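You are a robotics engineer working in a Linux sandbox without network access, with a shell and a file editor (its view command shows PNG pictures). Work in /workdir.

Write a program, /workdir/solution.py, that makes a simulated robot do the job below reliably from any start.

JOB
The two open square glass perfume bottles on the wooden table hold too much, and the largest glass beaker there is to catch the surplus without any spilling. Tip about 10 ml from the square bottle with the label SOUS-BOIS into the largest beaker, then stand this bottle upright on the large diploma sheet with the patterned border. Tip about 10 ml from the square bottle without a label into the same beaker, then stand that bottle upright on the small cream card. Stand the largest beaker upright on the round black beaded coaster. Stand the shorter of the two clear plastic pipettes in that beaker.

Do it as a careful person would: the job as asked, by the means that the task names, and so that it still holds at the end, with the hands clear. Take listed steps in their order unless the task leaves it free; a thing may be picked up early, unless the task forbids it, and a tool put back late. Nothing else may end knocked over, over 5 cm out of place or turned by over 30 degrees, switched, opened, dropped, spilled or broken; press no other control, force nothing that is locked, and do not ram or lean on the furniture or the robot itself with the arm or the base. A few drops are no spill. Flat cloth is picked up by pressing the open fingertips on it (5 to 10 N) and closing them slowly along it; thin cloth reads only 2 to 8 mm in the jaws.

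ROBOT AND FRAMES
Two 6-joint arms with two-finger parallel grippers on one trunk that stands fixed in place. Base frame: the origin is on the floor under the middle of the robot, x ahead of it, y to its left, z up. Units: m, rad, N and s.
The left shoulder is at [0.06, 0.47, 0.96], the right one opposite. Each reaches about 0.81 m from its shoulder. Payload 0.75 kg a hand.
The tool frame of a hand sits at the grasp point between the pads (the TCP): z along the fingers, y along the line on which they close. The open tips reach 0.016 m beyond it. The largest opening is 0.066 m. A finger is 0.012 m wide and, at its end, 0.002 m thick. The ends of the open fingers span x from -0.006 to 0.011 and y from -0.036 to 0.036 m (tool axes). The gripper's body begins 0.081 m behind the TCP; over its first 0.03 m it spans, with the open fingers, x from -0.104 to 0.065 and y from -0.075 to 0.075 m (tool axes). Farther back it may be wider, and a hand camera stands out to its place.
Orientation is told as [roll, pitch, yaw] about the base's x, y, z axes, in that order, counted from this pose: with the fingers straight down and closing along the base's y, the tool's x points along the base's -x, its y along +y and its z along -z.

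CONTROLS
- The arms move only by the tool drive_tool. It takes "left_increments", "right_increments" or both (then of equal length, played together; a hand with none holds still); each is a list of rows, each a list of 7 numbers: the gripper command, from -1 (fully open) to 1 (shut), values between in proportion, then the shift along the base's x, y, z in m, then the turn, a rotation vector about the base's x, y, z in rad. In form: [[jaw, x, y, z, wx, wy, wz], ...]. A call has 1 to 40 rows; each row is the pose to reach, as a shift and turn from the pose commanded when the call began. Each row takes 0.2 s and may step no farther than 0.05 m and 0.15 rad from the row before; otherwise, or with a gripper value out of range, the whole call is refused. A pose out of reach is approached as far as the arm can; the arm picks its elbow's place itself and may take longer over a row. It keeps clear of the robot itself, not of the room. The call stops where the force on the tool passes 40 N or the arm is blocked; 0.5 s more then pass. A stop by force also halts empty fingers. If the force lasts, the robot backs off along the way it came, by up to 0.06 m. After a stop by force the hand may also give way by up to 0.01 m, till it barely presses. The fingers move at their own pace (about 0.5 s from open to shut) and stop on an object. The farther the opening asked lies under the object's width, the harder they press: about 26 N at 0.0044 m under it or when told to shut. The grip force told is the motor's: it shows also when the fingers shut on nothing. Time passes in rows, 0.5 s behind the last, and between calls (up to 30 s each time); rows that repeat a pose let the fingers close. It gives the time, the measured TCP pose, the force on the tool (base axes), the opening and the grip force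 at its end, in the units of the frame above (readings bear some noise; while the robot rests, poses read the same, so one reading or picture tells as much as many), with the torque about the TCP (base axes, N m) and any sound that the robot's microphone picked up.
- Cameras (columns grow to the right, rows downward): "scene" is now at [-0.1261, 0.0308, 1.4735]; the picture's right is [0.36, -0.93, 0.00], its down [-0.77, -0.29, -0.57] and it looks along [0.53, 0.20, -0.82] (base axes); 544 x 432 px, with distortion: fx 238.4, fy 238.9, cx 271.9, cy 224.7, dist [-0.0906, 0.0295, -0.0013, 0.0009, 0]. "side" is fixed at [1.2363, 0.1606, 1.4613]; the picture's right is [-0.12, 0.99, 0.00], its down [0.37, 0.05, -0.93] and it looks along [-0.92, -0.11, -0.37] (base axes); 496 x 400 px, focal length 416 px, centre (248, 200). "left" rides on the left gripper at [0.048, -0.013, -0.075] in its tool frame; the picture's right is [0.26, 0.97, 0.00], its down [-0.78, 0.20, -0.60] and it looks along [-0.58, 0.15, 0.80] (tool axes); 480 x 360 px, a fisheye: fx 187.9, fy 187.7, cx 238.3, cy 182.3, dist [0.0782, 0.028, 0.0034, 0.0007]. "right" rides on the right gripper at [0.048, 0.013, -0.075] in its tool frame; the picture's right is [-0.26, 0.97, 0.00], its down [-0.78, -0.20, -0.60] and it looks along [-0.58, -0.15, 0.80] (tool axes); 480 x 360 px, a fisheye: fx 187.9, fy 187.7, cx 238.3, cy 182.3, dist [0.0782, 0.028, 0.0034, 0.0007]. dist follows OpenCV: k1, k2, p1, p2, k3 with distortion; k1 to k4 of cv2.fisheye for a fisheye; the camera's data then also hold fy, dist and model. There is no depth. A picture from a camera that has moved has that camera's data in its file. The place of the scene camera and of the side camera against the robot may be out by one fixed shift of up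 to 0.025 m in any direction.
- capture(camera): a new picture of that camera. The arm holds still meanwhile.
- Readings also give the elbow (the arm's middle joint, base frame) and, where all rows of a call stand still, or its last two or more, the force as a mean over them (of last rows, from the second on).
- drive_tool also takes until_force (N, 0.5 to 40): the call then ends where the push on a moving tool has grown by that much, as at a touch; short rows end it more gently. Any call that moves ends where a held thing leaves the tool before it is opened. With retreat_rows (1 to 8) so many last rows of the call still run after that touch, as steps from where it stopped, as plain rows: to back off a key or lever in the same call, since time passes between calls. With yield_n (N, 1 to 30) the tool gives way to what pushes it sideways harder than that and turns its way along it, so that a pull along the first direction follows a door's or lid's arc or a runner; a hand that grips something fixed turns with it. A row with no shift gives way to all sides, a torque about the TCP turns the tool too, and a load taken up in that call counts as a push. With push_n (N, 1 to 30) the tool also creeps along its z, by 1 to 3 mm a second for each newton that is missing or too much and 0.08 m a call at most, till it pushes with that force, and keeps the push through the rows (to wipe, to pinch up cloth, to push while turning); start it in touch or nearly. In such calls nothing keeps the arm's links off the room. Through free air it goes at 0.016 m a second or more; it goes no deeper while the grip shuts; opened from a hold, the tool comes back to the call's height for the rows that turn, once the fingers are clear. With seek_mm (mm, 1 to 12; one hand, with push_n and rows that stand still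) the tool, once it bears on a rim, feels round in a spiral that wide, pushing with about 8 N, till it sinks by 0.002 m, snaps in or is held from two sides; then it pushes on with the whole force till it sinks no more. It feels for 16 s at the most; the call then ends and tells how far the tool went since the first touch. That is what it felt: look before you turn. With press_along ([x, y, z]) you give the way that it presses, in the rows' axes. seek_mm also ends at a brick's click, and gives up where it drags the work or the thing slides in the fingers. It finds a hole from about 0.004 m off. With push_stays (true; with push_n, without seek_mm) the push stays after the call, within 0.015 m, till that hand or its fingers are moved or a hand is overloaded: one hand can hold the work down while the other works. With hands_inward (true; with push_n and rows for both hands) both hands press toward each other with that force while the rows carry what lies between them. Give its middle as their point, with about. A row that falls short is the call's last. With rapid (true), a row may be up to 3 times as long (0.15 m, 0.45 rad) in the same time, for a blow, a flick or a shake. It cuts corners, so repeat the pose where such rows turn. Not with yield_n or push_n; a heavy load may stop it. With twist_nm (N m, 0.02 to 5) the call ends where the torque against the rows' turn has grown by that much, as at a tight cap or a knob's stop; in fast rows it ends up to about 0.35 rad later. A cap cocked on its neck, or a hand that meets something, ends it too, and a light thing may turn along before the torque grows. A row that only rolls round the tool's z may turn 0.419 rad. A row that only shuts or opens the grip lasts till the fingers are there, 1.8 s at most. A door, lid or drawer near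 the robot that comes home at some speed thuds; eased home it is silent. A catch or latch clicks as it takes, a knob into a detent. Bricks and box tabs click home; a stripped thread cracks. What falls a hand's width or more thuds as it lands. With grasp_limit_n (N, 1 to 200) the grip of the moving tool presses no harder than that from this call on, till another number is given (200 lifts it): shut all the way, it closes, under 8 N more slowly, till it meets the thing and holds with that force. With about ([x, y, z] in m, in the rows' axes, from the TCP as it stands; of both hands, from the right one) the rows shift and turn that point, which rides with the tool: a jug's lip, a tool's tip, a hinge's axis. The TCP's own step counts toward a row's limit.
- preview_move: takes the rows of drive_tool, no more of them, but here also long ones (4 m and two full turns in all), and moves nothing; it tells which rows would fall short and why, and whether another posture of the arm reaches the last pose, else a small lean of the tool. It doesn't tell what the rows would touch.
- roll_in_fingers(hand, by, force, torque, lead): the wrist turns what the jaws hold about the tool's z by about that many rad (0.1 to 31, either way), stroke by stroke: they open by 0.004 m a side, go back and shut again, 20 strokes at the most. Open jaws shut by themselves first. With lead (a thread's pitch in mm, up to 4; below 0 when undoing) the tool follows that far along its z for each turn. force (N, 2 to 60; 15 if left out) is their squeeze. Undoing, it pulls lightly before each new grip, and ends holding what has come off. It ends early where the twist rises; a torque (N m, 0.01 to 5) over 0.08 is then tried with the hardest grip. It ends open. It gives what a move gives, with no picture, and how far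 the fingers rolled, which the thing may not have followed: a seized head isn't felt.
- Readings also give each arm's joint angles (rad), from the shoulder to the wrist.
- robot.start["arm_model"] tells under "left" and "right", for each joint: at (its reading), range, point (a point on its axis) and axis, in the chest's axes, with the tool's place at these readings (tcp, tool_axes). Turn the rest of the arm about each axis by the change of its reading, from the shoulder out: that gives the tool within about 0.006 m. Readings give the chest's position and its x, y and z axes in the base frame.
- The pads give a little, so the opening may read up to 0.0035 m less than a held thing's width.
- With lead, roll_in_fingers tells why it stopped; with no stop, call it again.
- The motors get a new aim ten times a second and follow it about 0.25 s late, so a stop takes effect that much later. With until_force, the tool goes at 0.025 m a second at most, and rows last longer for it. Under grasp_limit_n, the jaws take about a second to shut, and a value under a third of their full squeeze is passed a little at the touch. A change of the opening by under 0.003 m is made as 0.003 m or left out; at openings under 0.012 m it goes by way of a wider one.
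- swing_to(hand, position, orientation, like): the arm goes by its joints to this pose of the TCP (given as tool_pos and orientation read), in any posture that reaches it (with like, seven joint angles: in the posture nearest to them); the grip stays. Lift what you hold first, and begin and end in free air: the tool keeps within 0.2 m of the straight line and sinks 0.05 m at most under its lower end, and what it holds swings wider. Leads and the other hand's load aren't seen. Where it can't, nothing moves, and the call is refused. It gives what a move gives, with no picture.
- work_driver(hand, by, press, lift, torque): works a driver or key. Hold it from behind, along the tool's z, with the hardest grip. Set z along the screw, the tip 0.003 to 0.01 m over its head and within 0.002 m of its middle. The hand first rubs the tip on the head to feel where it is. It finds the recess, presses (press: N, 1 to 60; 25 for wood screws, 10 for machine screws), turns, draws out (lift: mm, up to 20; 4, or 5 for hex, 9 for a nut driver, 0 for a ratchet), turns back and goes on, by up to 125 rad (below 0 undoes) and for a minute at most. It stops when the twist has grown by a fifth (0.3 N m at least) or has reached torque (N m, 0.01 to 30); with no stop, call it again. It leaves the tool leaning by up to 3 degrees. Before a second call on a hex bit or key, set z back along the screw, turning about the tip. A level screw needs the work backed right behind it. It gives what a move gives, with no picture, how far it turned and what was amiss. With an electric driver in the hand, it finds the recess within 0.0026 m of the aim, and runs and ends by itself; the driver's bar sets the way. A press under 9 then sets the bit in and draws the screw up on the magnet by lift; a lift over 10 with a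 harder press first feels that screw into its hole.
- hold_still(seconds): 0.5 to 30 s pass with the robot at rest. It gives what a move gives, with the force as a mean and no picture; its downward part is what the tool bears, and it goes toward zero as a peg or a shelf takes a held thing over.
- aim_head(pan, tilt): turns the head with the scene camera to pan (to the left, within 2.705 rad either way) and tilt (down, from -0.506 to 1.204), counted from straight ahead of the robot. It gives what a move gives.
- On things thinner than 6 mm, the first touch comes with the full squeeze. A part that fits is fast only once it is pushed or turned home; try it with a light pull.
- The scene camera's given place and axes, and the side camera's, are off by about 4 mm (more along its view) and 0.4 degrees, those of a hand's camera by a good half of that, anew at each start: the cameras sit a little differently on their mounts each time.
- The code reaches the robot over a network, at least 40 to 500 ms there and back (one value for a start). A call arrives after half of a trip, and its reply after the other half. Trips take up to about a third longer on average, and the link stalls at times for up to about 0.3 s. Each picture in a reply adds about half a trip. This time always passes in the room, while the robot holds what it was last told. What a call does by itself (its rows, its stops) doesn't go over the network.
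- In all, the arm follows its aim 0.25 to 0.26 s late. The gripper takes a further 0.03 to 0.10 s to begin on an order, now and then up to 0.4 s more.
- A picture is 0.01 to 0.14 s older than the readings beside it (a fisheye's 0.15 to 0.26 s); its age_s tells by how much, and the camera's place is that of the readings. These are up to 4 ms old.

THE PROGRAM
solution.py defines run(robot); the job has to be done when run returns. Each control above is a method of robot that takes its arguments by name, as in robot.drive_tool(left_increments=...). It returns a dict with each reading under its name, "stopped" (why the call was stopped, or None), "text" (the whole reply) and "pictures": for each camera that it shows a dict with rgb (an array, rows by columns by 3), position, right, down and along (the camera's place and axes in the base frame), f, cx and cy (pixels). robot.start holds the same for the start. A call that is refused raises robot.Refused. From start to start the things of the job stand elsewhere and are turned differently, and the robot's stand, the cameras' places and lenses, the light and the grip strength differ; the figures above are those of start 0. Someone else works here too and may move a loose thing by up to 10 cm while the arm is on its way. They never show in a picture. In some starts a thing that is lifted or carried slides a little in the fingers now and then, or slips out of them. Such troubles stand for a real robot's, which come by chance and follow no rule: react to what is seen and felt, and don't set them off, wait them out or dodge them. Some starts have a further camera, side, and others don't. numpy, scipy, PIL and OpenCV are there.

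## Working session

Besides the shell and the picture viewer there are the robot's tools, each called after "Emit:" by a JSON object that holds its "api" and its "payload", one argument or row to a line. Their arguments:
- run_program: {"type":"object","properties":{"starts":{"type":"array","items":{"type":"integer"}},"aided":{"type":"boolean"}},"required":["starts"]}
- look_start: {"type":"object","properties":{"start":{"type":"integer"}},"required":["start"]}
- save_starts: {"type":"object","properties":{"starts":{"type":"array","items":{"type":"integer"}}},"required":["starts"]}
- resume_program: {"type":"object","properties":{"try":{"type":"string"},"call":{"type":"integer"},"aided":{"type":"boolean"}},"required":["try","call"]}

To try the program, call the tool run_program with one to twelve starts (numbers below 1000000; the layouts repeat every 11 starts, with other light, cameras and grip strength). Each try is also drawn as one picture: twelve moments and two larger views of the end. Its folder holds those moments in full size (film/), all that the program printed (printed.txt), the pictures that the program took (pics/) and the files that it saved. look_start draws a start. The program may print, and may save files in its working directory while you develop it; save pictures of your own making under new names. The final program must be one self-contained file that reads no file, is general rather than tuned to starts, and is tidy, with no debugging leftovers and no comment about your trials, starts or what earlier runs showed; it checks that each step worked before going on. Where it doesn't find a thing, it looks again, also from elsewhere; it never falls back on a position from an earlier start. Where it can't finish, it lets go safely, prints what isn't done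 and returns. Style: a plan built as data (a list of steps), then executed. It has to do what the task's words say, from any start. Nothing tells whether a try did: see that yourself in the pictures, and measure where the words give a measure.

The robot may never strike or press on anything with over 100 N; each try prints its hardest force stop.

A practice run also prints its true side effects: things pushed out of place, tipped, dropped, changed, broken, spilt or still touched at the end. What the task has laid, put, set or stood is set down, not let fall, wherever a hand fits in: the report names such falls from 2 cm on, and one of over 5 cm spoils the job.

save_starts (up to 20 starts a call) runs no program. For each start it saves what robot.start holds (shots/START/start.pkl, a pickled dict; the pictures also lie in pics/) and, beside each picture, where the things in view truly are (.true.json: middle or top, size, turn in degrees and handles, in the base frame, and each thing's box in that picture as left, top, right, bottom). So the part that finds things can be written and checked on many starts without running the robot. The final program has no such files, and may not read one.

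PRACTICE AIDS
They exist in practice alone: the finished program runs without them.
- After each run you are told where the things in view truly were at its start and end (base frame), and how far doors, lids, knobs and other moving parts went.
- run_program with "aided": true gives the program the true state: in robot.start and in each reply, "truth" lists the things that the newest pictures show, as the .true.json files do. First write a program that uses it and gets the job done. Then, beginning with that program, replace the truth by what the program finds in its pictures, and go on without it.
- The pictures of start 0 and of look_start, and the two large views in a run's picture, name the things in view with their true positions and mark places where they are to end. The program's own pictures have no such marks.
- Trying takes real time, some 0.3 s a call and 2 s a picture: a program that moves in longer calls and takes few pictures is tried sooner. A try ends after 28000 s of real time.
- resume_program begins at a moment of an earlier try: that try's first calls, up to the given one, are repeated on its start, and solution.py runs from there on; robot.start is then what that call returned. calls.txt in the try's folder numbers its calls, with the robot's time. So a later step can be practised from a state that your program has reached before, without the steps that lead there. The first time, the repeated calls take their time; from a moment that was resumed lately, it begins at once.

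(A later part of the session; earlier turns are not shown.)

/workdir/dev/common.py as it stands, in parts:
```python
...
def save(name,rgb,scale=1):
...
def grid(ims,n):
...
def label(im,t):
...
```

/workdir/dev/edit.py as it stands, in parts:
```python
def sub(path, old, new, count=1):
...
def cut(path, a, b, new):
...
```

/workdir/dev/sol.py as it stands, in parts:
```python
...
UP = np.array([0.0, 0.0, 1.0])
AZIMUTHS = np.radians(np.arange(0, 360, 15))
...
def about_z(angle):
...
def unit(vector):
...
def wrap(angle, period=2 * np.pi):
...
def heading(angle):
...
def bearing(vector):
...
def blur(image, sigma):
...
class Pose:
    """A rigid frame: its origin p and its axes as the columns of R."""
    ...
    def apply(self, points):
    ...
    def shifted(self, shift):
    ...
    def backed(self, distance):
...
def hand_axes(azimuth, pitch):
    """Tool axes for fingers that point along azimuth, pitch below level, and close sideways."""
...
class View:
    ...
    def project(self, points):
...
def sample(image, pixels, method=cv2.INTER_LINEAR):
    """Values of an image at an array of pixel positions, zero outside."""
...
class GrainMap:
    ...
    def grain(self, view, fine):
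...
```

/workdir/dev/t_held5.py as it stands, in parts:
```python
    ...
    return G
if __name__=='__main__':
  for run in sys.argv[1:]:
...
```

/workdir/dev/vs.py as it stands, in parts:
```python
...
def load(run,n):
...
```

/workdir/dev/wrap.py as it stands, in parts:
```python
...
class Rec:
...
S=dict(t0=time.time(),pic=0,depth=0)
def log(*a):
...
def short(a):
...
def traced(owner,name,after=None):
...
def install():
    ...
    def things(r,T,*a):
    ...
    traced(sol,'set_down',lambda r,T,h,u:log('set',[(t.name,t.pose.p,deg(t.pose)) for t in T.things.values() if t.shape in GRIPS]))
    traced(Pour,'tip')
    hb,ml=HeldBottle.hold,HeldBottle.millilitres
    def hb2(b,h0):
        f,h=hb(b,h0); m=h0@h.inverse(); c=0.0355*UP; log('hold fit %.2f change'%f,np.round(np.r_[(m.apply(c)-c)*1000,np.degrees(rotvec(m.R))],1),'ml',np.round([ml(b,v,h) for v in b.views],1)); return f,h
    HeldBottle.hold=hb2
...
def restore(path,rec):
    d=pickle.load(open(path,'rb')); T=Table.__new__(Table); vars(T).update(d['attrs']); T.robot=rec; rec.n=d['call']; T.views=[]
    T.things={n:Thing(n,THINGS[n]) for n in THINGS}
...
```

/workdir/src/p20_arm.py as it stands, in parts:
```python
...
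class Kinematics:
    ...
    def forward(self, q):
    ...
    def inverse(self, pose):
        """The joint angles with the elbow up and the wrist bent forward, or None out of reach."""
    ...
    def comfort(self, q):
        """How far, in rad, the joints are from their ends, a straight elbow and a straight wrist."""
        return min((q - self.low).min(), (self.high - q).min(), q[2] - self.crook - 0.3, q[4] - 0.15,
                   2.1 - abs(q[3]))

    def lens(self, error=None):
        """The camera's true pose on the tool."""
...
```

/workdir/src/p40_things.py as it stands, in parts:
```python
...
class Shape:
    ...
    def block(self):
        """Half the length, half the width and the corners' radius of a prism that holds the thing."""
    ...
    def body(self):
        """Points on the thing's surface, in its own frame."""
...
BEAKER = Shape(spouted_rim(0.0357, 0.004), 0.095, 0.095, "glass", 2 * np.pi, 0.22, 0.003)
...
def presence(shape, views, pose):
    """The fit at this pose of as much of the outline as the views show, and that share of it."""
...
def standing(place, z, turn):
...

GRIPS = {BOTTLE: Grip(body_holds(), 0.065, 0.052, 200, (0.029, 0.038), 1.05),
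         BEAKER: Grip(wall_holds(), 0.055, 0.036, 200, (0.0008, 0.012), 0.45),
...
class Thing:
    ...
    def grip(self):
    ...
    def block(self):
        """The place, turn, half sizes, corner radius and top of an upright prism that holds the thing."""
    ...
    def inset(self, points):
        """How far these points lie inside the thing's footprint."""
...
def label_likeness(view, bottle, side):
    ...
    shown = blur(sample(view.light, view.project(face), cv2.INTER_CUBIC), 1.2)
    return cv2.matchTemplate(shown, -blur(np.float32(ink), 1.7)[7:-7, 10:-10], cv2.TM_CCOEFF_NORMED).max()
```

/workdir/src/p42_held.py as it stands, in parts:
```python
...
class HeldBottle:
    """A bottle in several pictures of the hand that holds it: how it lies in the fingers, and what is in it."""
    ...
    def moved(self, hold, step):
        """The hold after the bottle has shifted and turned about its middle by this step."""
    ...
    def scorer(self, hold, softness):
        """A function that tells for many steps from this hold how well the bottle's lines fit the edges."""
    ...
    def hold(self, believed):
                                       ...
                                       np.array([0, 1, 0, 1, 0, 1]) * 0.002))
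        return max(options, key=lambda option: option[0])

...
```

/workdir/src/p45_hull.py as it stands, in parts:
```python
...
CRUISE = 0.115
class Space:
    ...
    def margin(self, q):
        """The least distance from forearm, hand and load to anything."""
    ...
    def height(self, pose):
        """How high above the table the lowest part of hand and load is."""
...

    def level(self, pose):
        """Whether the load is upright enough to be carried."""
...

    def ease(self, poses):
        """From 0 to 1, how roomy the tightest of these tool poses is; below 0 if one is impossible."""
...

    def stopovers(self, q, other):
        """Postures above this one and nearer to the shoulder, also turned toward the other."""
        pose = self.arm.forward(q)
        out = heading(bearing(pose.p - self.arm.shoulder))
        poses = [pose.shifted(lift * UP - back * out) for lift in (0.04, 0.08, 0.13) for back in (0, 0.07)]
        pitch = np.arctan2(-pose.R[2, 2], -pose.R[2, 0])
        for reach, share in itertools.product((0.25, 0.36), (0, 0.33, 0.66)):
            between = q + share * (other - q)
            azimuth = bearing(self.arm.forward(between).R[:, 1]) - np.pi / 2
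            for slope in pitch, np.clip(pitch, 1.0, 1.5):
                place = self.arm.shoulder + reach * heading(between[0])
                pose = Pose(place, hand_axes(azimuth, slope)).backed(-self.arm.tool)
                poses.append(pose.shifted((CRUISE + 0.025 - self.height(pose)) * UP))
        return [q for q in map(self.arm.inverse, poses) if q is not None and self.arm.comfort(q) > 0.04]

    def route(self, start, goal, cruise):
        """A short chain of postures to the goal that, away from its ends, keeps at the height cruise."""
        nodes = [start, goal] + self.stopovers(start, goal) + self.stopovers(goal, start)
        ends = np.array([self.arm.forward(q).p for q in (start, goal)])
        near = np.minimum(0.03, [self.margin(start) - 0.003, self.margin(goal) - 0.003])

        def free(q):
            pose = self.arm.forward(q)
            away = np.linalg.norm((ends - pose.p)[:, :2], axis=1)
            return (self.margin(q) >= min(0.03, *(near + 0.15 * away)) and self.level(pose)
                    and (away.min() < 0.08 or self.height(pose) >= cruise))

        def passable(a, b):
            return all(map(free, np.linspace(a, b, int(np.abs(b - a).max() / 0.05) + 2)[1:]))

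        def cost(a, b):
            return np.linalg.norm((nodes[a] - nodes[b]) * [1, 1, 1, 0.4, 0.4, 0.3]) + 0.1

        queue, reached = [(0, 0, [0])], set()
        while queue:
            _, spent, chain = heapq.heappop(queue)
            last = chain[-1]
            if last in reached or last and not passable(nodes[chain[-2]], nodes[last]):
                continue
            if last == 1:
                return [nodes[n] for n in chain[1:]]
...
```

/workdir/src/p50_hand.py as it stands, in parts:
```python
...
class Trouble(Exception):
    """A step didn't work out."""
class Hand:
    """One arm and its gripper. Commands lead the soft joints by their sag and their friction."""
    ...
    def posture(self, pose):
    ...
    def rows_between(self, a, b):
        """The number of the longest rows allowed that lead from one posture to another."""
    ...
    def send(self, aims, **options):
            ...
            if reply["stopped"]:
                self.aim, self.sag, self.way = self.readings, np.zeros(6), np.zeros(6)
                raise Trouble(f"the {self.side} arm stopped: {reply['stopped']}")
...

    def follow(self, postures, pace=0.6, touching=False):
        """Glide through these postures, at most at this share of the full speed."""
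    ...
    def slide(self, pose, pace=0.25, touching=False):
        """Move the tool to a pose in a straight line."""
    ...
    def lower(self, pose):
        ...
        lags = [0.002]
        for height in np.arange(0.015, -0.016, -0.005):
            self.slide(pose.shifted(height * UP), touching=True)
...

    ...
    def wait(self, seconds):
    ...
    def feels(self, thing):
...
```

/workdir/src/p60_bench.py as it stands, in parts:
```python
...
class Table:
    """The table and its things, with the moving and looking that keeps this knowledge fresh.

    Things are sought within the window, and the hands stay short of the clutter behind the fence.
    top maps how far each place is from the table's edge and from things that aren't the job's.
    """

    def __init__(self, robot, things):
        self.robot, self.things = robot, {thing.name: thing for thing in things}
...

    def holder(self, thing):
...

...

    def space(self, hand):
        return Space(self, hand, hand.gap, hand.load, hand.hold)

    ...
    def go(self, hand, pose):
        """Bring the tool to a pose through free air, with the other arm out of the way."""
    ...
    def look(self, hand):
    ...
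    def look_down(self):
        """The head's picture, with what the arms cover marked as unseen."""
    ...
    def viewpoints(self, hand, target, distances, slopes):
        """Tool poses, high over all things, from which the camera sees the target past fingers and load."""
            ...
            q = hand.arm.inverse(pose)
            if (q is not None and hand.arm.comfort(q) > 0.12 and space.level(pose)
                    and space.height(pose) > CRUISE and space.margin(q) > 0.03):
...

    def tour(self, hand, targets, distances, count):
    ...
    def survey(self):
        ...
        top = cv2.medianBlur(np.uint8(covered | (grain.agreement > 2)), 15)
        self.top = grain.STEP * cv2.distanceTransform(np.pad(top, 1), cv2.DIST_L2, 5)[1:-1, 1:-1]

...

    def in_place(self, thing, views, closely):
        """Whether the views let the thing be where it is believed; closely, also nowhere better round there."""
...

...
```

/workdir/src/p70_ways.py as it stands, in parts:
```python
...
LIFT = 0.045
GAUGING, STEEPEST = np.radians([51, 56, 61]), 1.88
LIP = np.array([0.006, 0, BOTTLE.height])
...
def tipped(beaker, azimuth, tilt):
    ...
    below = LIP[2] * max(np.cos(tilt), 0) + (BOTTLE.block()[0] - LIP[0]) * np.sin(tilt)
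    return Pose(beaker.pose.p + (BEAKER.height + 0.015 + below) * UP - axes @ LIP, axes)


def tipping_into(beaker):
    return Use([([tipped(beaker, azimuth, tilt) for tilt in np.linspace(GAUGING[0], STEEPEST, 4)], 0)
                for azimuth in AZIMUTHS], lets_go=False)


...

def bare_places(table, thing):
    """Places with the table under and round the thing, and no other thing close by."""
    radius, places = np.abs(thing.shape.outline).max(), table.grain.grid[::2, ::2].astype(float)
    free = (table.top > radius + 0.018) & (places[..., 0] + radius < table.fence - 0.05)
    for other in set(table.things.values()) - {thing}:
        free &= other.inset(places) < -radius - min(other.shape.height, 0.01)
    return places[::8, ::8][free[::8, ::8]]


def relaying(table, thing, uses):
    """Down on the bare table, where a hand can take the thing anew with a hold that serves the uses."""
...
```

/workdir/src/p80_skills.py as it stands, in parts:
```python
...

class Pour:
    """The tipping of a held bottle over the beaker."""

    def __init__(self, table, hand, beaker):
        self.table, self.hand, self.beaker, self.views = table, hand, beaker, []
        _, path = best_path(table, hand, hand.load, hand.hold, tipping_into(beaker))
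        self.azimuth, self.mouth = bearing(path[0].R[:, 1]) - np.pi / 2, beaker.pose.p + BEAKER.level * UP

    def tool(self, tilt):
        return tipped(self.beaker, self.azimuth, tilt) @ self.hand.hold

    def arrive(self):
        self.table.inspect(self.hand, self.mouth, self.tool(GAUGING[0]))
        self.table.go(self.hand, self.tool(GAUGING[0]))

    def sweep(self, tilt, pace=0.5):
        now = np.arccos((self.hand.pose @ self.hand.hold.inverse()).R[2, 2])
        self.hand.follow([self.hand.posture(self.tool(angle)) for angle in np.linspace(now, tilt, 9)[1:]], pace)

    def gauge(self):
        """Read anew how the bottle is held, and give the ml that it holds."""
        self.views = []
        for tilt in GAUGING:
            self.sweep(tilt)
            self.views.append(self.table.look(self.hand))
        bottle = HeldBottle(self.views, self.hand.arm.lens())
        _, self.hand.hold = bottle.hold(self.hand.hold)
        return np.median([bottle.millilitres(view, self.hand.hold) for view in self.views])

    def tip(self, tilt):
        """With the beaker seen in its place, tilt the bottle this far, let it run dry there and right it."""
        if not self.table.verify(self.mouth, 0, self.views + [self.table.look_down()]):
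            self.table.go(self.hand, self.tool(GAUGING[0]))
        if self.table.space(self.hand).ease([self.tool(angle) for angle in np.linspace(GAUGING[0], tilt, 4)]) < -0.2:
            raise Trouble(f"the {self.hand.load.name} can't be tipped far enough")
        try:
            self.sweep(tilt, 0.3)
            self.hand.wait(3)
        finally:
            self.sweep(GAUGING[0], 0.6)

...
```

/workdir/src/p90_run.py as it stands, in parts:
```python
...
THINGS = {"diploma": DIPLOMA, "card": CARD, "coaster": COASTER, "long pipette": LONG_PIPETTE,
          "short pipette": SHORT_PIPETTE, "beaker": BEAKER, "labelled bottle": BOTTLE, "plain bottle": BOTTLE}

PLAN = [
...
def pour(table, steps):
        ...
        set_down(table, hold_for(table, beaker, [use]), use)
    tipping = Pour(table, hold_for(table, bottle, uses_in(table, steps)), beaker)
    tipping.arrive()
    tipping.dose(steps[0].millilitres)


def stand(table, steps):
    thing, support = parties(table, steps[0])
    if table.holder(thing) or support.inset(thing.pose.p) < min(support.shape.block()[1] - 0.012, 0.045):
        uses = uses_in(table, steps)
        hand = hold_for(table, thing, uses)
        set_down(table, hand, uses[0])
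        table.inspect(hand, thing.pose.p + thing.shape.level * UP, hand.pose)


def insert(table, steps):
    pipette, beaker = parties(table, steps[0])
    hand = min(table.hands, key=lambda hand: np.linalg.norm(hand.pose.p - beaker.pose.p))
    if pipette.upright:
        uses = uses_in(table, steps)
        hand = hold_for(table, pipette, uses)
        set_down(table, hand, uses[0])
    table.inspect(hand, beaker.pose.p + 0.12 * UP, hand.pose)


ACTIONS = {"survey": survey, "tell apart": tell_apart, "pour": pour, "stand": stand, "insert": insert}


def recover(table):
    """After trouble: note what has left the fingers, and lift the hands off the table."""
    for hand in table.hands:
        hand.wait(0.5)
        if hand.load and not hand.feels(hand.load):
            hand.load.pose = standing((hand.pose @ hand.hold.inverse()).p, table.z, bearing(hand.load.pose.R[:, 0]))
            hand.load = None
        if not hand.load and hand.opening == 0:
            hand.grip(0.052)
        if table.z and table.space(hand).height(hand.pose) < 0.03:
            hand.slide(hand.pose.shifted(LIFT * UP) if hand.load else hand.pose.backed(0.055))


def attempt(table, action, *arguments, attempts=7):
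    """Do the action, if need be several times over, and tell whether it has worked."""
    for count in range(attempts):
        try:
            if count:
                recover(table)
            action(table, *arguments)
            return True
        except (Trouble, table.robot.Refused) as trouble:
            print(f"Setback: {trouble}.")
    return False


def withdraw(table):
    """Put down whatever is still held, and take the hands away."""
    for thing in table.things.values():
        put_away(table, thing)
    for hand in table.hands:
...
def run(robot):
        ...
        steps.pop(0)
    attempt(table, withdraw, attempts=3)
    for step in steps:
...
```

```bash
cd /workdir/dev; cp -r ../src ../src_013; cat > e1.py <<'E'
from edit import *
sub('p20_arm.py','''        return min((q - self.low).min(), (self.high - q).min(), q[2] - self.crook - 0.3, q[4] - 0.15,
                   2.1 - abs(q[3]))''','''        return min((q - self.low).min(), (self.high - q).min(), (q[2] - self.crook - 0.3) / 2, q[4] - 0.15,
                   2.1 - abs(q[3]))''')
sub('p40_things.py','(0.029, 0.038), 1.05)','(0.029, 0.038), 1.1)')
sub('p40_things.py','''    return cv2.matchTemplate(shown, -blur(np.float32(ink), 1.7)[7:-7, 10:-10], cv2.TM_CCOEFF_NORMED).max()
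''','''    return cv2.matchTemplate(shown, -blur(np.float32(ink), 1.7)[7:-7, 10:-10], cv2.TM_CCOEFF_NORMED).max()


def shows_pipette(view, beaker):
    """Whether a bright streak leads from the foot of the beaker's wall out over the opposite rim."""
    blue = blur(view.channels[..., 2], 1.0)
    for azimuth, skew in itertools.product(np.radians(np.arange(0, 360, 4)), np.linspace(-0.4, 0.4, 7)):
        tip, rim = BEAKER.floor * UP - 0.032 * heading(azimuth + skew), BEAKER.height * UP + 0.03 * heading(azimuth)
        line = beaker.p + tip + np.linspace(0.3, 1.35, 30)[:, None] * (rim - tip)
        aside = 0.011 * unit(np.cross(rim - tip, line - view.pose.p))
        left, middle, right = sample(blue, view.project([line - aside, line, line + aside]))
        if np.median(middle - np.maximum(left, right)) > 0.25:
            return True
    return False
''')
cut('p45_hull.py','    def level(self, pose):','    def ease(','''    def slant(self, pose):
        """The load's tilt as a share of the most that it may be carried at."""
        return np.arccos(np.clip((pose.R @ self.hold.R.T)[2, 2], -1, 1)) / self.tilt if self.tilt else 0

    def hazard(self, pose):
        """How unfit a pose is for carrying: the load is tilted, or not well over the table's top."""
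        if not self.tilt:
            return 0
        return 2 * self.slant(pose) ** 2 + 3 * max(1 - self.table.inland((pose @ self.hold.inverse()).p) / 0.04, 0)

''')
cut('p45_hull.py','    def stopovers(self, q, other):',None,'''    def stopovers(self, q, other):
        """Postures above this one and nearer to the shoulder, also turned and moved toward the other."""
        pose = self.arm.forward(q)
        out = heading(bearing(pose.p - self.arm.shoulder))
        poses = [pose.shifted(lift * UP - back * out) for lift in (0.04, 0.08, 0.13) for back in (0, 0.07)]
        pitch = np.arctan2(-pose.R[2, 2], -pose.R[2, 0])
        for share, slope in itertools.product((0, 0.33, 0.66), {pitch, np.clip(pitch, 1.0, 1.5)}):
            between = q + share * (other - q)
            axes = hand_axes(bearing(self.arm.forward(between).R[:, 1]) - np.pi / 2, slope)
            wrists = self.arm.shoulder + np.outer((0.25, 0.36), heading(between[0]))
            for place in *(wrists + self.arm.tool * axes[:, 2]), pose.p + share * (self.arm.forward(other).p - pose.p):
                poses.append(Pose(place + (CRUISE + 0.025 - self.height(Pose(place, axes))) * UP, axes))
        return [q for q in map(self.arm.inverse, poses) if q is not None and self.arm.comfort(q) > 0.04]

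    def route(self, start, goal, cruise):
        """A short and safe chain of postures to the goal that, away from its ends, keeps at the height cruise."""
        nodes = [start, goal] + self.stopovers(start, goal) + self.stopovers(goal, start)
        ends = [self.arm.forward(q) for q in (start, goal)]
        near = np.minimum(0.03, [self.margin(start) - 0.003, self.margin(goal) - 0.003])
        steepest = max(1, self.slant(ends[0]) + 0.05)

        def length(a, b):
            return np.linalg.norm((nodes[a] - nodes[b]) * [1, 1, 1, 0.4, 0.4, 0.3]) + 0.1 * (a != b)

        def cost(a, b):
            hazards = []
            for q in np.linspace(nodes[a], nodes[b], int(np.abs(nodes[b] - nodes[a]).max() / 0.05) + 2)[1:]:
                pose = self.arm.forward(q)
                away = np.array([math.dist(end.p[:2], pose.p[:2]) for end in ends])
                if (self.slant(pose) > steepest or away.min() > 0.08 and self.height(pose) < cruise
                        or self.margin(q) < min(0.03, *(near + 0.15 * away))):
                    return math.inf
                hazards.append(self.hazard(pose))
            return length(a, b) * (1 + np.mean(hazards))

        queue, reached = [(0, 0, [0], True)], set()
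        while queue and queue[0][0] < math.inf:
            _, spent, chain, priced = heapq.heappop(queue)
            last = chain[-1]
            if last in reached:
                continue
            if not priced:
                spent += cost(chain[-2], last)
                heapq.heappush(queue, (spent + length(last, 1), spent, chain, True))
            elif last == 1:
                return [nodes[n] for n in chain[1:]]
            else:
                reached.add(last)
                for n in set(range(len(nodes))) - reached:
                    heapq.heappush(queue, (spent + length(last, n) + length(n, 1), spent, chain + [n], False))
        return None
''')
sub('p50_hand.py','self.aim, self.sag, self.way = self.readings, np.zeros(6), np.zeros(6)','self.aim, self.way = self.readings, np.zeros(6)')
sub('p50_hand.py','np.arange(0.015, -0.016, -0.005)','np.arange(0.02, -0.016, -0.005)')
sub('p60_bench.py','''    def space(self, hand):''','''    def nearest(self, point):
        return min(self.hands, key=lambda hand: np.linalg.norm(hand.pose.p - point))

    def inland(self, points):
        """How far these points lie from the table's edge and from things that aren't the job's."""
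        i, j = np.moveaxis((points[..., :2] - self.grain.low) / self.grain.STEP + 1.5, -1, 0).astype(int)
        return self.top[np.clip(i, 0, len(self.top) - 1), np.clip(j, 0, self.top.shape[1] - 1)]

    def space(self, hand):''')
sub('p60_bench.py','''    Things are sought within the window, and the hands stay short of the clutter behind the fence.
    top maps how far each place is from the table's edge and from things that aren't the job's.
''','''    Things are sought within the window, and the hands stay short of the clutter behind the fence.
''')
sub('p60_bench.py','cv2.DIST_L2, 5)[1:-1, 1:-1]','cv2.DIST_L2, 5)')
sub('p60_bench.py','space.level(pose)','space.slant(pose) < 0.9')
cut('p60_bench.py','    def in_place(self',None,'''    def confirm(self, thing, views, closely):
        """Whether the views let the thing be where it is believed.

        Looking closely, a place nearby that fits better is noted, and one farther off raises doubt.
        """
        fit, share = presence(thing.shape, views, thing.pose)
        other = closely and self.spot(thing, views, thing.pose.p[:2] - 0.11, thing.pose.p[:2] + 0.11)
        shift = np.linalg.norm(other.p - thing.pose.p) if other else 0
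        if shift > self.PLAY and presence(thing.shape, views, other)[0] > fit + 0.05:
            return shift < 0.012 and self.place(thing, other)
        return share < 0.6 or fit > 0.8 * thing.shape.least

    def verify(self, target, reach, views):
        """Make sure of the things within reach of the target point, and tell whether the views were enough.

        It is trouble if one of the things has moved.
        """
        near = {thing: thing.pose for thing in self.things.values()
                if thing.upright and not self.holder(thing)
                and thing.inset(target) > -reach * (thing not in self.covered)}
        missed = [thing for thing in near if not self.confirm(thing, views, thing.inset(target) > 0)]
        for thing in missed:
            self.find(thing)
        for thing, before in near.items():
            if np.linalg.norm(thing.pose.p - before.p) > self.PLAY:
                raise Trouble(f"the {thing.name} isn't where it was")
        return not missed

    def inspect(self, hand, target, toward):
        """On the way toward a tool pose, look at the target point and make sure of the things round it."""
        goal, space = hand.posture(toward), self.space(hand)
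        poses = self.viewpoints(hand, target, (0.19, 0.22, 0.25), (1.1, 1.3, 1.5, 1.8, 2.0))
        if hand.load or not poses:
            poses += self.viewpoints(hand, target, (0.25, 0.3, 0.35), (0.8, 0.95, 1.1, 1.3))
        if poses:
            self.go(hand, min(poses, key=lambda pose: np.linalg.norm(hand.posture(pose) - goal)
                              + 10 * np.linalg.norm(pose.p - target) + space.hazard(pose)))
        views = [self.look(hand), self.look_down()]
        self.verify(target, 0.18, views)
        return views
''')
sub('p60_bench.py','''behind the fence.
    """

''','''behind the fence.
    """
    PLAY = 0.004

''')
sub('p70_ways.py','GAUGING, STEEPEST = np.radians([51, 56, 61]), 1.88','GAUGING, ARRIVAL, STEEPEST = np.radians([51, 56, 61]), np.radians(70), np.radians(109)')
sub('p70_ways.py','BEAKER.height + 0.015 + below','BEAKER.height + 0.02 + below')
sub('p70_ways.py','np.linspace(GAUGING[0], STEEPEST, 4)','np.linspace(ARRIVAL, STEEPEST, 3)')
cut('p70_ways.py','def bare_places(','def relaying(','''def bare_places(table, thing):
    """Places with the table under and round the thing, and no other thing close by."""
    radius, places = np.abs(thing.shape.outline).max(), table.grain.grid[::16, ::16].astype(float)
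    free = (table.inland(places) > radius + 0.018) & (places[..., 0] + radius < table.fence - 0.05)
    for other in set(table.things.values()) - {thing}:
        free &= other.inset(places) < -radius - min(other.shape.height, 0.01)
    return places[free]


''')
cut('p80_skills.py','class Pour:',None,'''class Pour:
    """The tipping of a held bottle over the beaker.

    The bottle is gauged at a station beside the beaker, from which the camera sees the beaker too.
    A station pairs the way that the bottle tips with its offset from the beaker.
    """
    OFFSETS = [(0.07, 0.07, 0.01), (0.07, -0.07, 0.01), (0.11, 0.05, 0.01), (0.11, -0.05, 0.01), (0.13, 0, 0.01)]

    def __init__(self, table, hand, beaker):
        self.table, self.hand, self.beaker, self.station, self.views = table, hand, beaker, None, []
        self.unused = [(azimuth, about_z(azimuth) @ offset) for azimuth in AZIMUTHS for offset in self.OFFSETS]

    def tool(self, tilt, station=None):
        azimuth, offset = station or self.station
        share = np.clip((ARRIVAL - tilt) / (ARRIVAL - GAUGING[-1]), 0, 1)
        return tipped(self.beaker, azimuth, tilt).shifted(share * offset) @ self.hand.hold

    def ease(self, tilt, station=None):
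        angles = GAUGING[0], GAUGING[-1], ARRIVAL, (ARRIVAL + tilt) / 2, tilt
        return self.table.space(self.hand).ease([self.tool(angle, station) for angle in angles])

    def backdrop(self, station):
        """How wide the bare wood is that the camera sees behind the bottle's floor."""
        tool = self.tool(GAUGING[1], station)
        eye, floor = (tool @ self.hand.arm.lens()).p, (tool @ self.hand.hold.inverse()).p
        point = eye + (floor - eye) * (eye[2] - self.table.z) / (eye[2] - floor[2])
        return min(0.035, self.table.inland(point),
                   *(-thing.inset(point) for thing in self.table.things.values() if thing.shape.looks == "dark"))

    def arrive(self):
        """Go to the best station that is apart from those used so far."""
        eases = [(self.ease(STEEPEST, station), station) for station in self.unused]
        options = [(ease + 25 * self.backdrop(station), station) for ease, station in eases if ease > 0]
        if not options:
            raise Trouble(f"there is no place to gauge the {self.hand.load.name}")
        _, self.station = max(options, key=lambda option: option[0])
        self.unused = [other for other in self.unused if np.linalg.norm(other[1] - self.station[1]) > 0.035]
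        self.table.go(self.hand, self.tool(GAUGING[0]))

    def sweep(self, tilt, pace=0.5):
        now = np.arccos((self.hand.pose @ self.hand.hold.inverse()).R[2, 2])
        self.hand.follow([self.hand.posture(self.tool(angle)) for angle in np.linspace(now, tilt, 25)[1:]], pace)

    def gauge(self):
        """Read anew how the bottle is held, and give the ml that it holds; where unclear, from another station."""
        readings = []
        for needed in 3, 3, 2:
            if readings or not self.station:
                self.arrive()
            self.views = []
            for tilt in GAUGING:
                self.sweep(tilt)
                self.views.append(self.table.look(self.hand))
            bottle = HeldBottle(self.views, self.hand.arm.lens())
            self.hand.hold = bottle.hold(self.hand.hold)
            readings += [bottle.millilitres(view, self.hand.hold) for view in self.views]
            agreeing = max(([b for b in readings if abs(a - b) < 1.6] for a in readings), key=len)
            if len(agreeing) >= needed:
                return np.mean(agreeing)
        raise Trouble(f"the level in the {self.hand.load.name} can't be seen")

    def tip(self, tilt):
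        """With the beaker seen in its place, tilt the bottle this far, let it run dry there and right it."""
        if not self.table.verify(self.beaker.pose.p, 0, self.views + [self.table.look_down()]):
            raise Trouble("the beaker had to be looked for")
        if self.ease(tilt) < -0.1:
            raise Trouble(f"the {self.hand.load.name} can't be tipped far enough")
        self.sweep(ARRIVAL)
        try:
            self.sweep(tilt, 0.3)
            self.hand.wait(3)
        finally:
            self.sweep(ARRIVAL, 0.6)
        self.sweep(GAUGING[0])

    def dose(self, millilitres):
        """Pour till the bottle holds this much less than at first, topping up what is short."""
        bottle, left, bias = self.hand.load, self.gauge(), 0
        bottle.filled = bottle.filled or left
        wanted = bottle.filled - millilitres
        for _ in range(4):
            if left < wanted + 1.5:
                return
            hold = self.hand.hold
            self.tip(min(tilt_leaving(wanted + bias), STEEPEST))
            left = self.gauge()
            if np.linalg.norm(self.hand.hold.p - hold.p) < 0.003:
                bias -= 0.7 * min(left - wanted, 4)
        if left > wanted + 2.5:
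            raise Trouble(f"too little has come out of the {bottle.name}")
''')
sub('p42_held.py','return max(options, key=lambda option: option[0])','return max(options, key=lambda option: option[0])[1]')
sub('p90_run.py','''    tipping = Pour(table, hold_for(table, bottle, uses_in(table, steps)), beaker)
    tipping.arrive()
    tipping.dose(steps[0].millilitres)
''','''    Pour(table, hold_for(table, bottle, uses_in(table, steps)), beaker).dose(steps[0].millilitres)
''')
cut('p90_run.py','def stand(table','ACTIONS =','''def stand(table, steps):
    thing, support = parties(table, steps[0])
    if table.holder(thing) or support.inset(thing.pose.p) < min(support.shape.block()[1] - 0.012, 0.045):
        uses = uses_in(table, steps)
        set_down(table, hold_for(table, thing, uses), uses[0])
    hand = table.nearest(thing.pose.p)
    table.inspect(hand, thing.pose.p + thing.shape.level * UP, hand.pose)


def insert(table, steps):
    pipette, beaker = parties(table, steps[0])
    uses, mouth = uses_in(table, steps), beaker.pose.p + 0.12 * UP
    if table.holder(pipette) or beaker.inset(pipette.pose.p) < -0.01:
        set_down(table, hold_for(table, pipette, uses), uses[0])
    elif pipette.upright:
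        pipette.pose = uses[0].paths[0][0][-1]
    hand = table.nearest(mouth)
    if not (shows_pipette(table.inspect(hand, mouth, hand.pose)[0], beaker.pose)
            or any(shows_pipette(view, beaker.pose) for view in table.tour(hand, [mouth], [0.22], 3))):
        pipette.pose = standing(beaker.pose.p, table.z, 0)
        table.find(pipette)
        raise Trouble(f"the {pipette.name} isn't in the beaker")


''')
cut('p90_run.py','def recover(table)','def withdraw','''def recover(table):
    """After trouble: note what has left the fingers, and take the hands away from what they are close to."""
    for hand in table.hands:
        hand.wait(0.5)
        if hand.load and not hand.feels(hand.load):
            hand.load.pose = standing((hand.pose @ hand.hold.inverse()).p, table.z, bearing(hand.load.pose.R[:, 0]))
            hand.load = None
        if not hand.load and hand.opening == 0:
            hand.grip(0.052)
        away = hand.pose.shifted(LIFT * UP) if hand.load else hand.pose.backed(0.055)
        if table.z and table.space(hand).margin(hand.joints) < 0.012 and hand.arm.inverse(away) is not None:
            hand.slide(away)


def attempt(table, action, *arguments):
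    """Do the action, anew after each setback unless they mount up, and tell whether it has worked."""
    setbacks = []
    while len(setbacks) < 10 and max(map(setbacks.count, setbacks), default=0) < 4:
        try:
            if setbacks:
                recover(table)
            action(table, *arguments)
            return True
        except (Trouble, table.robot.Refused) as trouble:
            setbacks.append(str(trouble).splitlines()[0])
            print(f"Setback: {setbacks[-1]}.")
    return False


''')
sub('p90_run.py','attempt(table, withdraw, attempts=3)','attempt(table, withdraw)')
sub('/workdir/dev/wrap.py','''f,h=hb(b,h0); m=''','''h=hb(b,h0); f=b.scorer(h,0.8)(np.zeros((1,6)))[0]; m=''')
sub('/workdir/dev/wrap.py','''for v in b.views],1)); return f,h''','''for v in b.views],1)); return h''')
sub('/workdir/dev/wrap.py','''T.robot=rec; rec.n''','''T.top=T.top if T.top.shape!=T.grain.known.shape else np.pad(T.top,1); T.robot=rec; rec.n''')
sub('/workdir/dev/wrap.py','''    traced(Pour,'tip')''','''    traced(Pour,'tip'); traced(Pour,'arrive',lambda r,p:log('station az %.0f'%np.degrees(p.station[0]),p.station[1],'ease %.2f backdrop %.3f'%(p.ease(STEEPEST),p.backdrop(p.station))))
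    traced(sol,'shows_pipette',lambda r,*a:log(r))''')
E
python e1.py; python build.py; cat > kinsim.py <<'E'
"""Runs the plan on a perfect kinematic robot, from the state after a real survey."""
import wrap, sol, sys, time, types, io
from wrap import *
from common import save,grid,label
class R:
    class Refused(Exception): pass
    n=0; clock=0
def simulate(s,seed=None,slides=0,move=False,verbose=False,run='013'):
    rec=R(); S['rec']=rec; T=restore('/workdir/runs/%s_start%d/ck/step0.pkl'%(run,s),rec); rng=np.random.default_rng(seed)
    out=dict(rows=0,trace=[],takes=[],setbacks=[],minbend=9,cpu=0,stations=[])
    if move:
        for _ in range(100):
            t=T.things[rng.choice(['beaker','labelled bottle','plain bottle','short pipette','card','coaster'])]
            p=standing(t.pose.p+rng.uniform(0.04,0.1)*heading(rng.uniform(0,6.3)),t.pose.p[2],bearing(t.pose.R[:,0])+rng.uniform(-.4,.4)); pts=p.apply(t.shape.body())
            if T.inland(pts).min()>0.005 and all(o.inset(pts).max()<-0.005 for o in T.things.values() if o is not t):
                out['moved']=(t.name,np.round(p.p[:2],3)); T.place(t,p); break
    def send(h,aims,**k):
        rows=[h.aim]
        for aim in aims: rows+=list(np.linspace(rows[-1],aim,int(h.rows_between(rows[-1],aim))+2)[1:])
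        out['rows']+=len(rows)+3
        for q in rows:
            q=q+h.arm.offsets
            if h.load:
                P=h.arm.forward(q)@h.hold.inverse(); out['trace'].append((*P.p,np.arccos(np.clip(P.R[2,2],-1,1)),T.inland(P.p),list(T.things).index(h.load.name))); out['minbend']=min(out['minbend'],q[2]-h.arm.crook)
        h.aim=h.readings=rows[-1]; h.gap=h.opening if h.opening else 0.02
    Hand.send=send; Hand.FRICTION=np.zeros(6); Hand.feels=lambda h,t:True; Hand.wait=lambda h,s:None
    for h in T.hands: h.sag=np.zeros(6); h.aim=h.readings
    Hand.lower=lambda h,p:h.slide(p)
    Table.look=lambda T,h:None; Table.look_down=lambda T:None; Table.verify=lambda *a:True; sol.shows_pipette=lambda *a:True
    vol={}
    class HB:
        def __init__(s,*a): pass
        def hold(s,h):
            if rng.random()<slides: return HeldBottle.moved(HeldBottle,h,np.r_[rng.normal()*0.003,0,-0.005,0,rng.choice([-.07,.07]),0])
            return h
        def millilitres(s,v,h): return vol.setdefault(T.holder_name(),rng.uniform(29,41))
    T.holder_name=lambda:next(h.load.name for h in T.hands if h.load)
    sol.HeldBottle=HB
    def tip(p,t): ORIG['tip'](p,t); vol[p.hand.load.name]=29.3-(np.degrees(t)-95)*0.89
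    Pour.tip=tip
    def arrive(p): ORIG['arrive'](p); out['stations'].append('e%.1f/b%.0f'%(p.ease(STEEPEST),1000*p.backdrop(p.station)))
    Pour.arrive=arrive
    def take(T,t,u):
        h=ORIG['take'](T,t,u); h.gap=np.mean(t.grip.width); out['takes'].append('%s%s%.0f'%(t.name[0]+':',h.side[0].upper(),np.degrees(np.arctan2(-h.hold.R[2,2],-h.hold.R[2,0])))); return h
    sol.take=take
    so=sys.stdout; sys.stdout=buf=io.StringIO(); t0=time.process_time()
    try:
        for k in range(2,len(PLAN)):
            if not sol.attempt(T,sol.ACTIONS[PLAN[k].action],PLAN[k:]): print('FAILED',k); break
        sol.attempt(T,sol.withdraw)
    finally: sys.stdout=so
    out['cpu']=time.process_time()-t0; out['text']=buf.getvalue(); out['T']=T; out['trace']=np.array(out['trace']); return out
ORIG=dict(tip=Pour.tip,arrive=Pour.arrive,take=sol.take)
def report(s,o):
    tr=o['trace']
    print(s,o.get('moved',''),' '.join(o['takes']),o['stations'],'time %.0f cpu %.0f bend %.2f'%(o['rows']*0.2,o['cpu'],o['minbend']),'carry %.0f off %.0f'%((len(tr)*0.2,(tr[:,4]<0.02).sum()*0.2) if len(tr) else (0,0)),o['text'].replace('\n',' ').replace('Setback: ','')[:200],flush=True)
def draw(o):
    T=o['T']; im=np.dstack([np.uint8(np.pad((T.top>0)*90,60))]*3); f=lambda p:(int((p[1]-T.grain.low[1])/0.002+61),int((p[0]-T.grain.low[0])/0.002+61))
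    for t in T.things.values(): cv2.polylines(im,[np.int32([f(p) for p in t.pose.apply(t.shape.body()[:16])])],True,(200,200,200))
    for r in o['trace']: cv2.circle(im,f(r),1,(int(min(r[3]*250,255)),int(max(255-r[3]*250,0)),255*(r[5]<6)),-1)
    return im[::-1,::-1]
if __name__=='__main__':
    ims=[]
    for s in map(int,sys.argv[2:]):
        o=simulate(s,0); report(s,o); ims.append(label(draw(o),s))
    save(sys.argv[1],grid(ims,3))
E
export OMP_NUM_THREADS=1 OPENBLAS_NUM_THREADS=1; (python kinsim.py a 0 1 2 3 4 5 & python kinsim.py b 6 7 8 9 10; wait)
```

```text
6  l:R45 p:R40 b:R90 s:R65 ['e1.0/b35', 'e1.0/b35'] time 242 cpu 9 bend 0.47 carry 122 off 0 
0  l:L60 p:L55 b:L70 s:L55 ['e1.0/b35', 'e0.9/b35'] time 255 cpu 17 bend 0.74 carry 144 off 1 Traceback (most recent call last):
  File "/workdir/dev/kinsim.py", line 65, in <module>
    o=simulate(s,0); report(s,o); ims.append(label(draw(o),s))
                                                   ~~~~^^^
  File "/workdir/dev/kinsim.py", line 60, in draw
    for r in o['trace']: cv2.circle(im,f(r),1,(int(min(r[3]*250,255)),int(max(255-r[3]*250,0)),255*(r[5]<6)),-1)
                         ~~~~~~~~~~^^^^^^^^^^^^^^^^^^^^^^^^^^^^^^^^^^^^^^^^^^^^^^^^^^^^^^^^^^^^^^^^^^^^^^^^^^^^^
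cv2.error: OpenCV(4.12.0) :-1: error: (-5:Bad argument) in function 'circle'
> Overload resolution failed:
>  - Scalar value for argument 'color' is not numeric
>  - Scalar value for argument 'color' is not numeric

Traceback (most recent call last):
  File "/workdir/dev/kinsim.py", line 65, in <module>
    o=simulate(s,0); report(s,o); ims.append(label(draw(o),s))
                                                   ~~~~^^^
  File "/workdir/dev/kinsim.py", line 60, in draw
    for r in o['trace']: cv2.circle(im,f(r),1,(int(min(r[3]*250,255)),int(max(255-r[3]*250,0)),255*(r[5]<6)),-1)
                         ~~~~~~~~~~^^^^^^^^^^^^^^^^^^^^^^^^^^^^^^^^^^^^^^^^^^^^^^^^^^^^^^^^^^^^^^^^^^^^^^^^^^^^^
cv2.error: OpenCV(4.12.0) :-1: error: (-5:Bad argument) in function 'circle'
> Overload resolution failed:
>  - Scalar value for argument 'color' is not numeric
>  - Scalar value for argument 'color' is not numeric
```

```bash
cd /workdir; ls; ls dev src; wc -l src/*.py dev/sol.py; cat solution.py
```

```text
dev
pics
runs
shots
solution.py
src
src_013
start0
view
dev:
__pycache__
build.py
cache
cam.py
common.py
ds.py
e1.py
edit.py
exp1.py
exp2.py
exp3.py
exp4.py
exp5.py
fake.py
held.py
held2.py
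kin.py
kinsim.py
reg.py
sol.py
sol_013.py
t_avg.py
t_cal.py
t_cal2.py
t_det.py
t_face.py
t_face2.py
t_floor.py
t_fric.py
t_g1.py
t_g2.py
t_g3.py
t_g4.py
t_geo.py
t_held.py
t_held2.py
t_held3.py
t_held4.py
t_held5.py
t_hull.py
t_lab.py
t_lab2.py
t_lab3.py
t_mod2.py
t_mod3.py
t_model.py
t_p1.py
t_p2.py
t_p3.py
t_plan.py
t_plan2.py
t_plan3.py
t_plan4.py
t_plan5.py
t_pres.py
t_prof.py
t_r1.py
t_raw.py
t_reg.py
t_reg2.py
t_show.py
t_strip.py
t_tune.py
t_tune2.py
t_v1.py
t_v2.py
t_z.py
vs.py
wrap.py

src:
p00_head.py
p10_geom.py
p20_arm.py
p30_view.py
p35_calib.py
p40_things.py
p42_held.py
p45_hull.py
p50_hand.py
p60_bench.py
p70_ways.py
p80_skills.py
p90_run.py
    20 src/p00_head.py
    78 src/p10_geom.py
    67 src/p20_arm.py
    77 src/p30_view.py
   159 src/p35_calib.py
   249 src/p40_things.py
    98 src/p42_held.py
   135 src/p45_hull.py
   105 src/p50_hand.py
   228 src/p60_bench.py
   132 src/p70_ways.py
   195 src/p80_skills.py
   128 src/p90_run.py
  1671 dev/sol.py
  3342 total
import sys; sys.path.insert(0,'/workdir/dev')
import wrap, sol
def run(robot):
    ins=sol.insert
    def insert(T,steps):
        ins(T,steps); b=T.things['beaker'].pose.p
        hand=min(T.hands,key=lambda h:sol.np.linalg.norm(h.pose.p-b))
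        T.tour(hand,[b+0.1*sol.UP],[0.22],2)
    sol.insert=insert
    wrap.run(robot)
```

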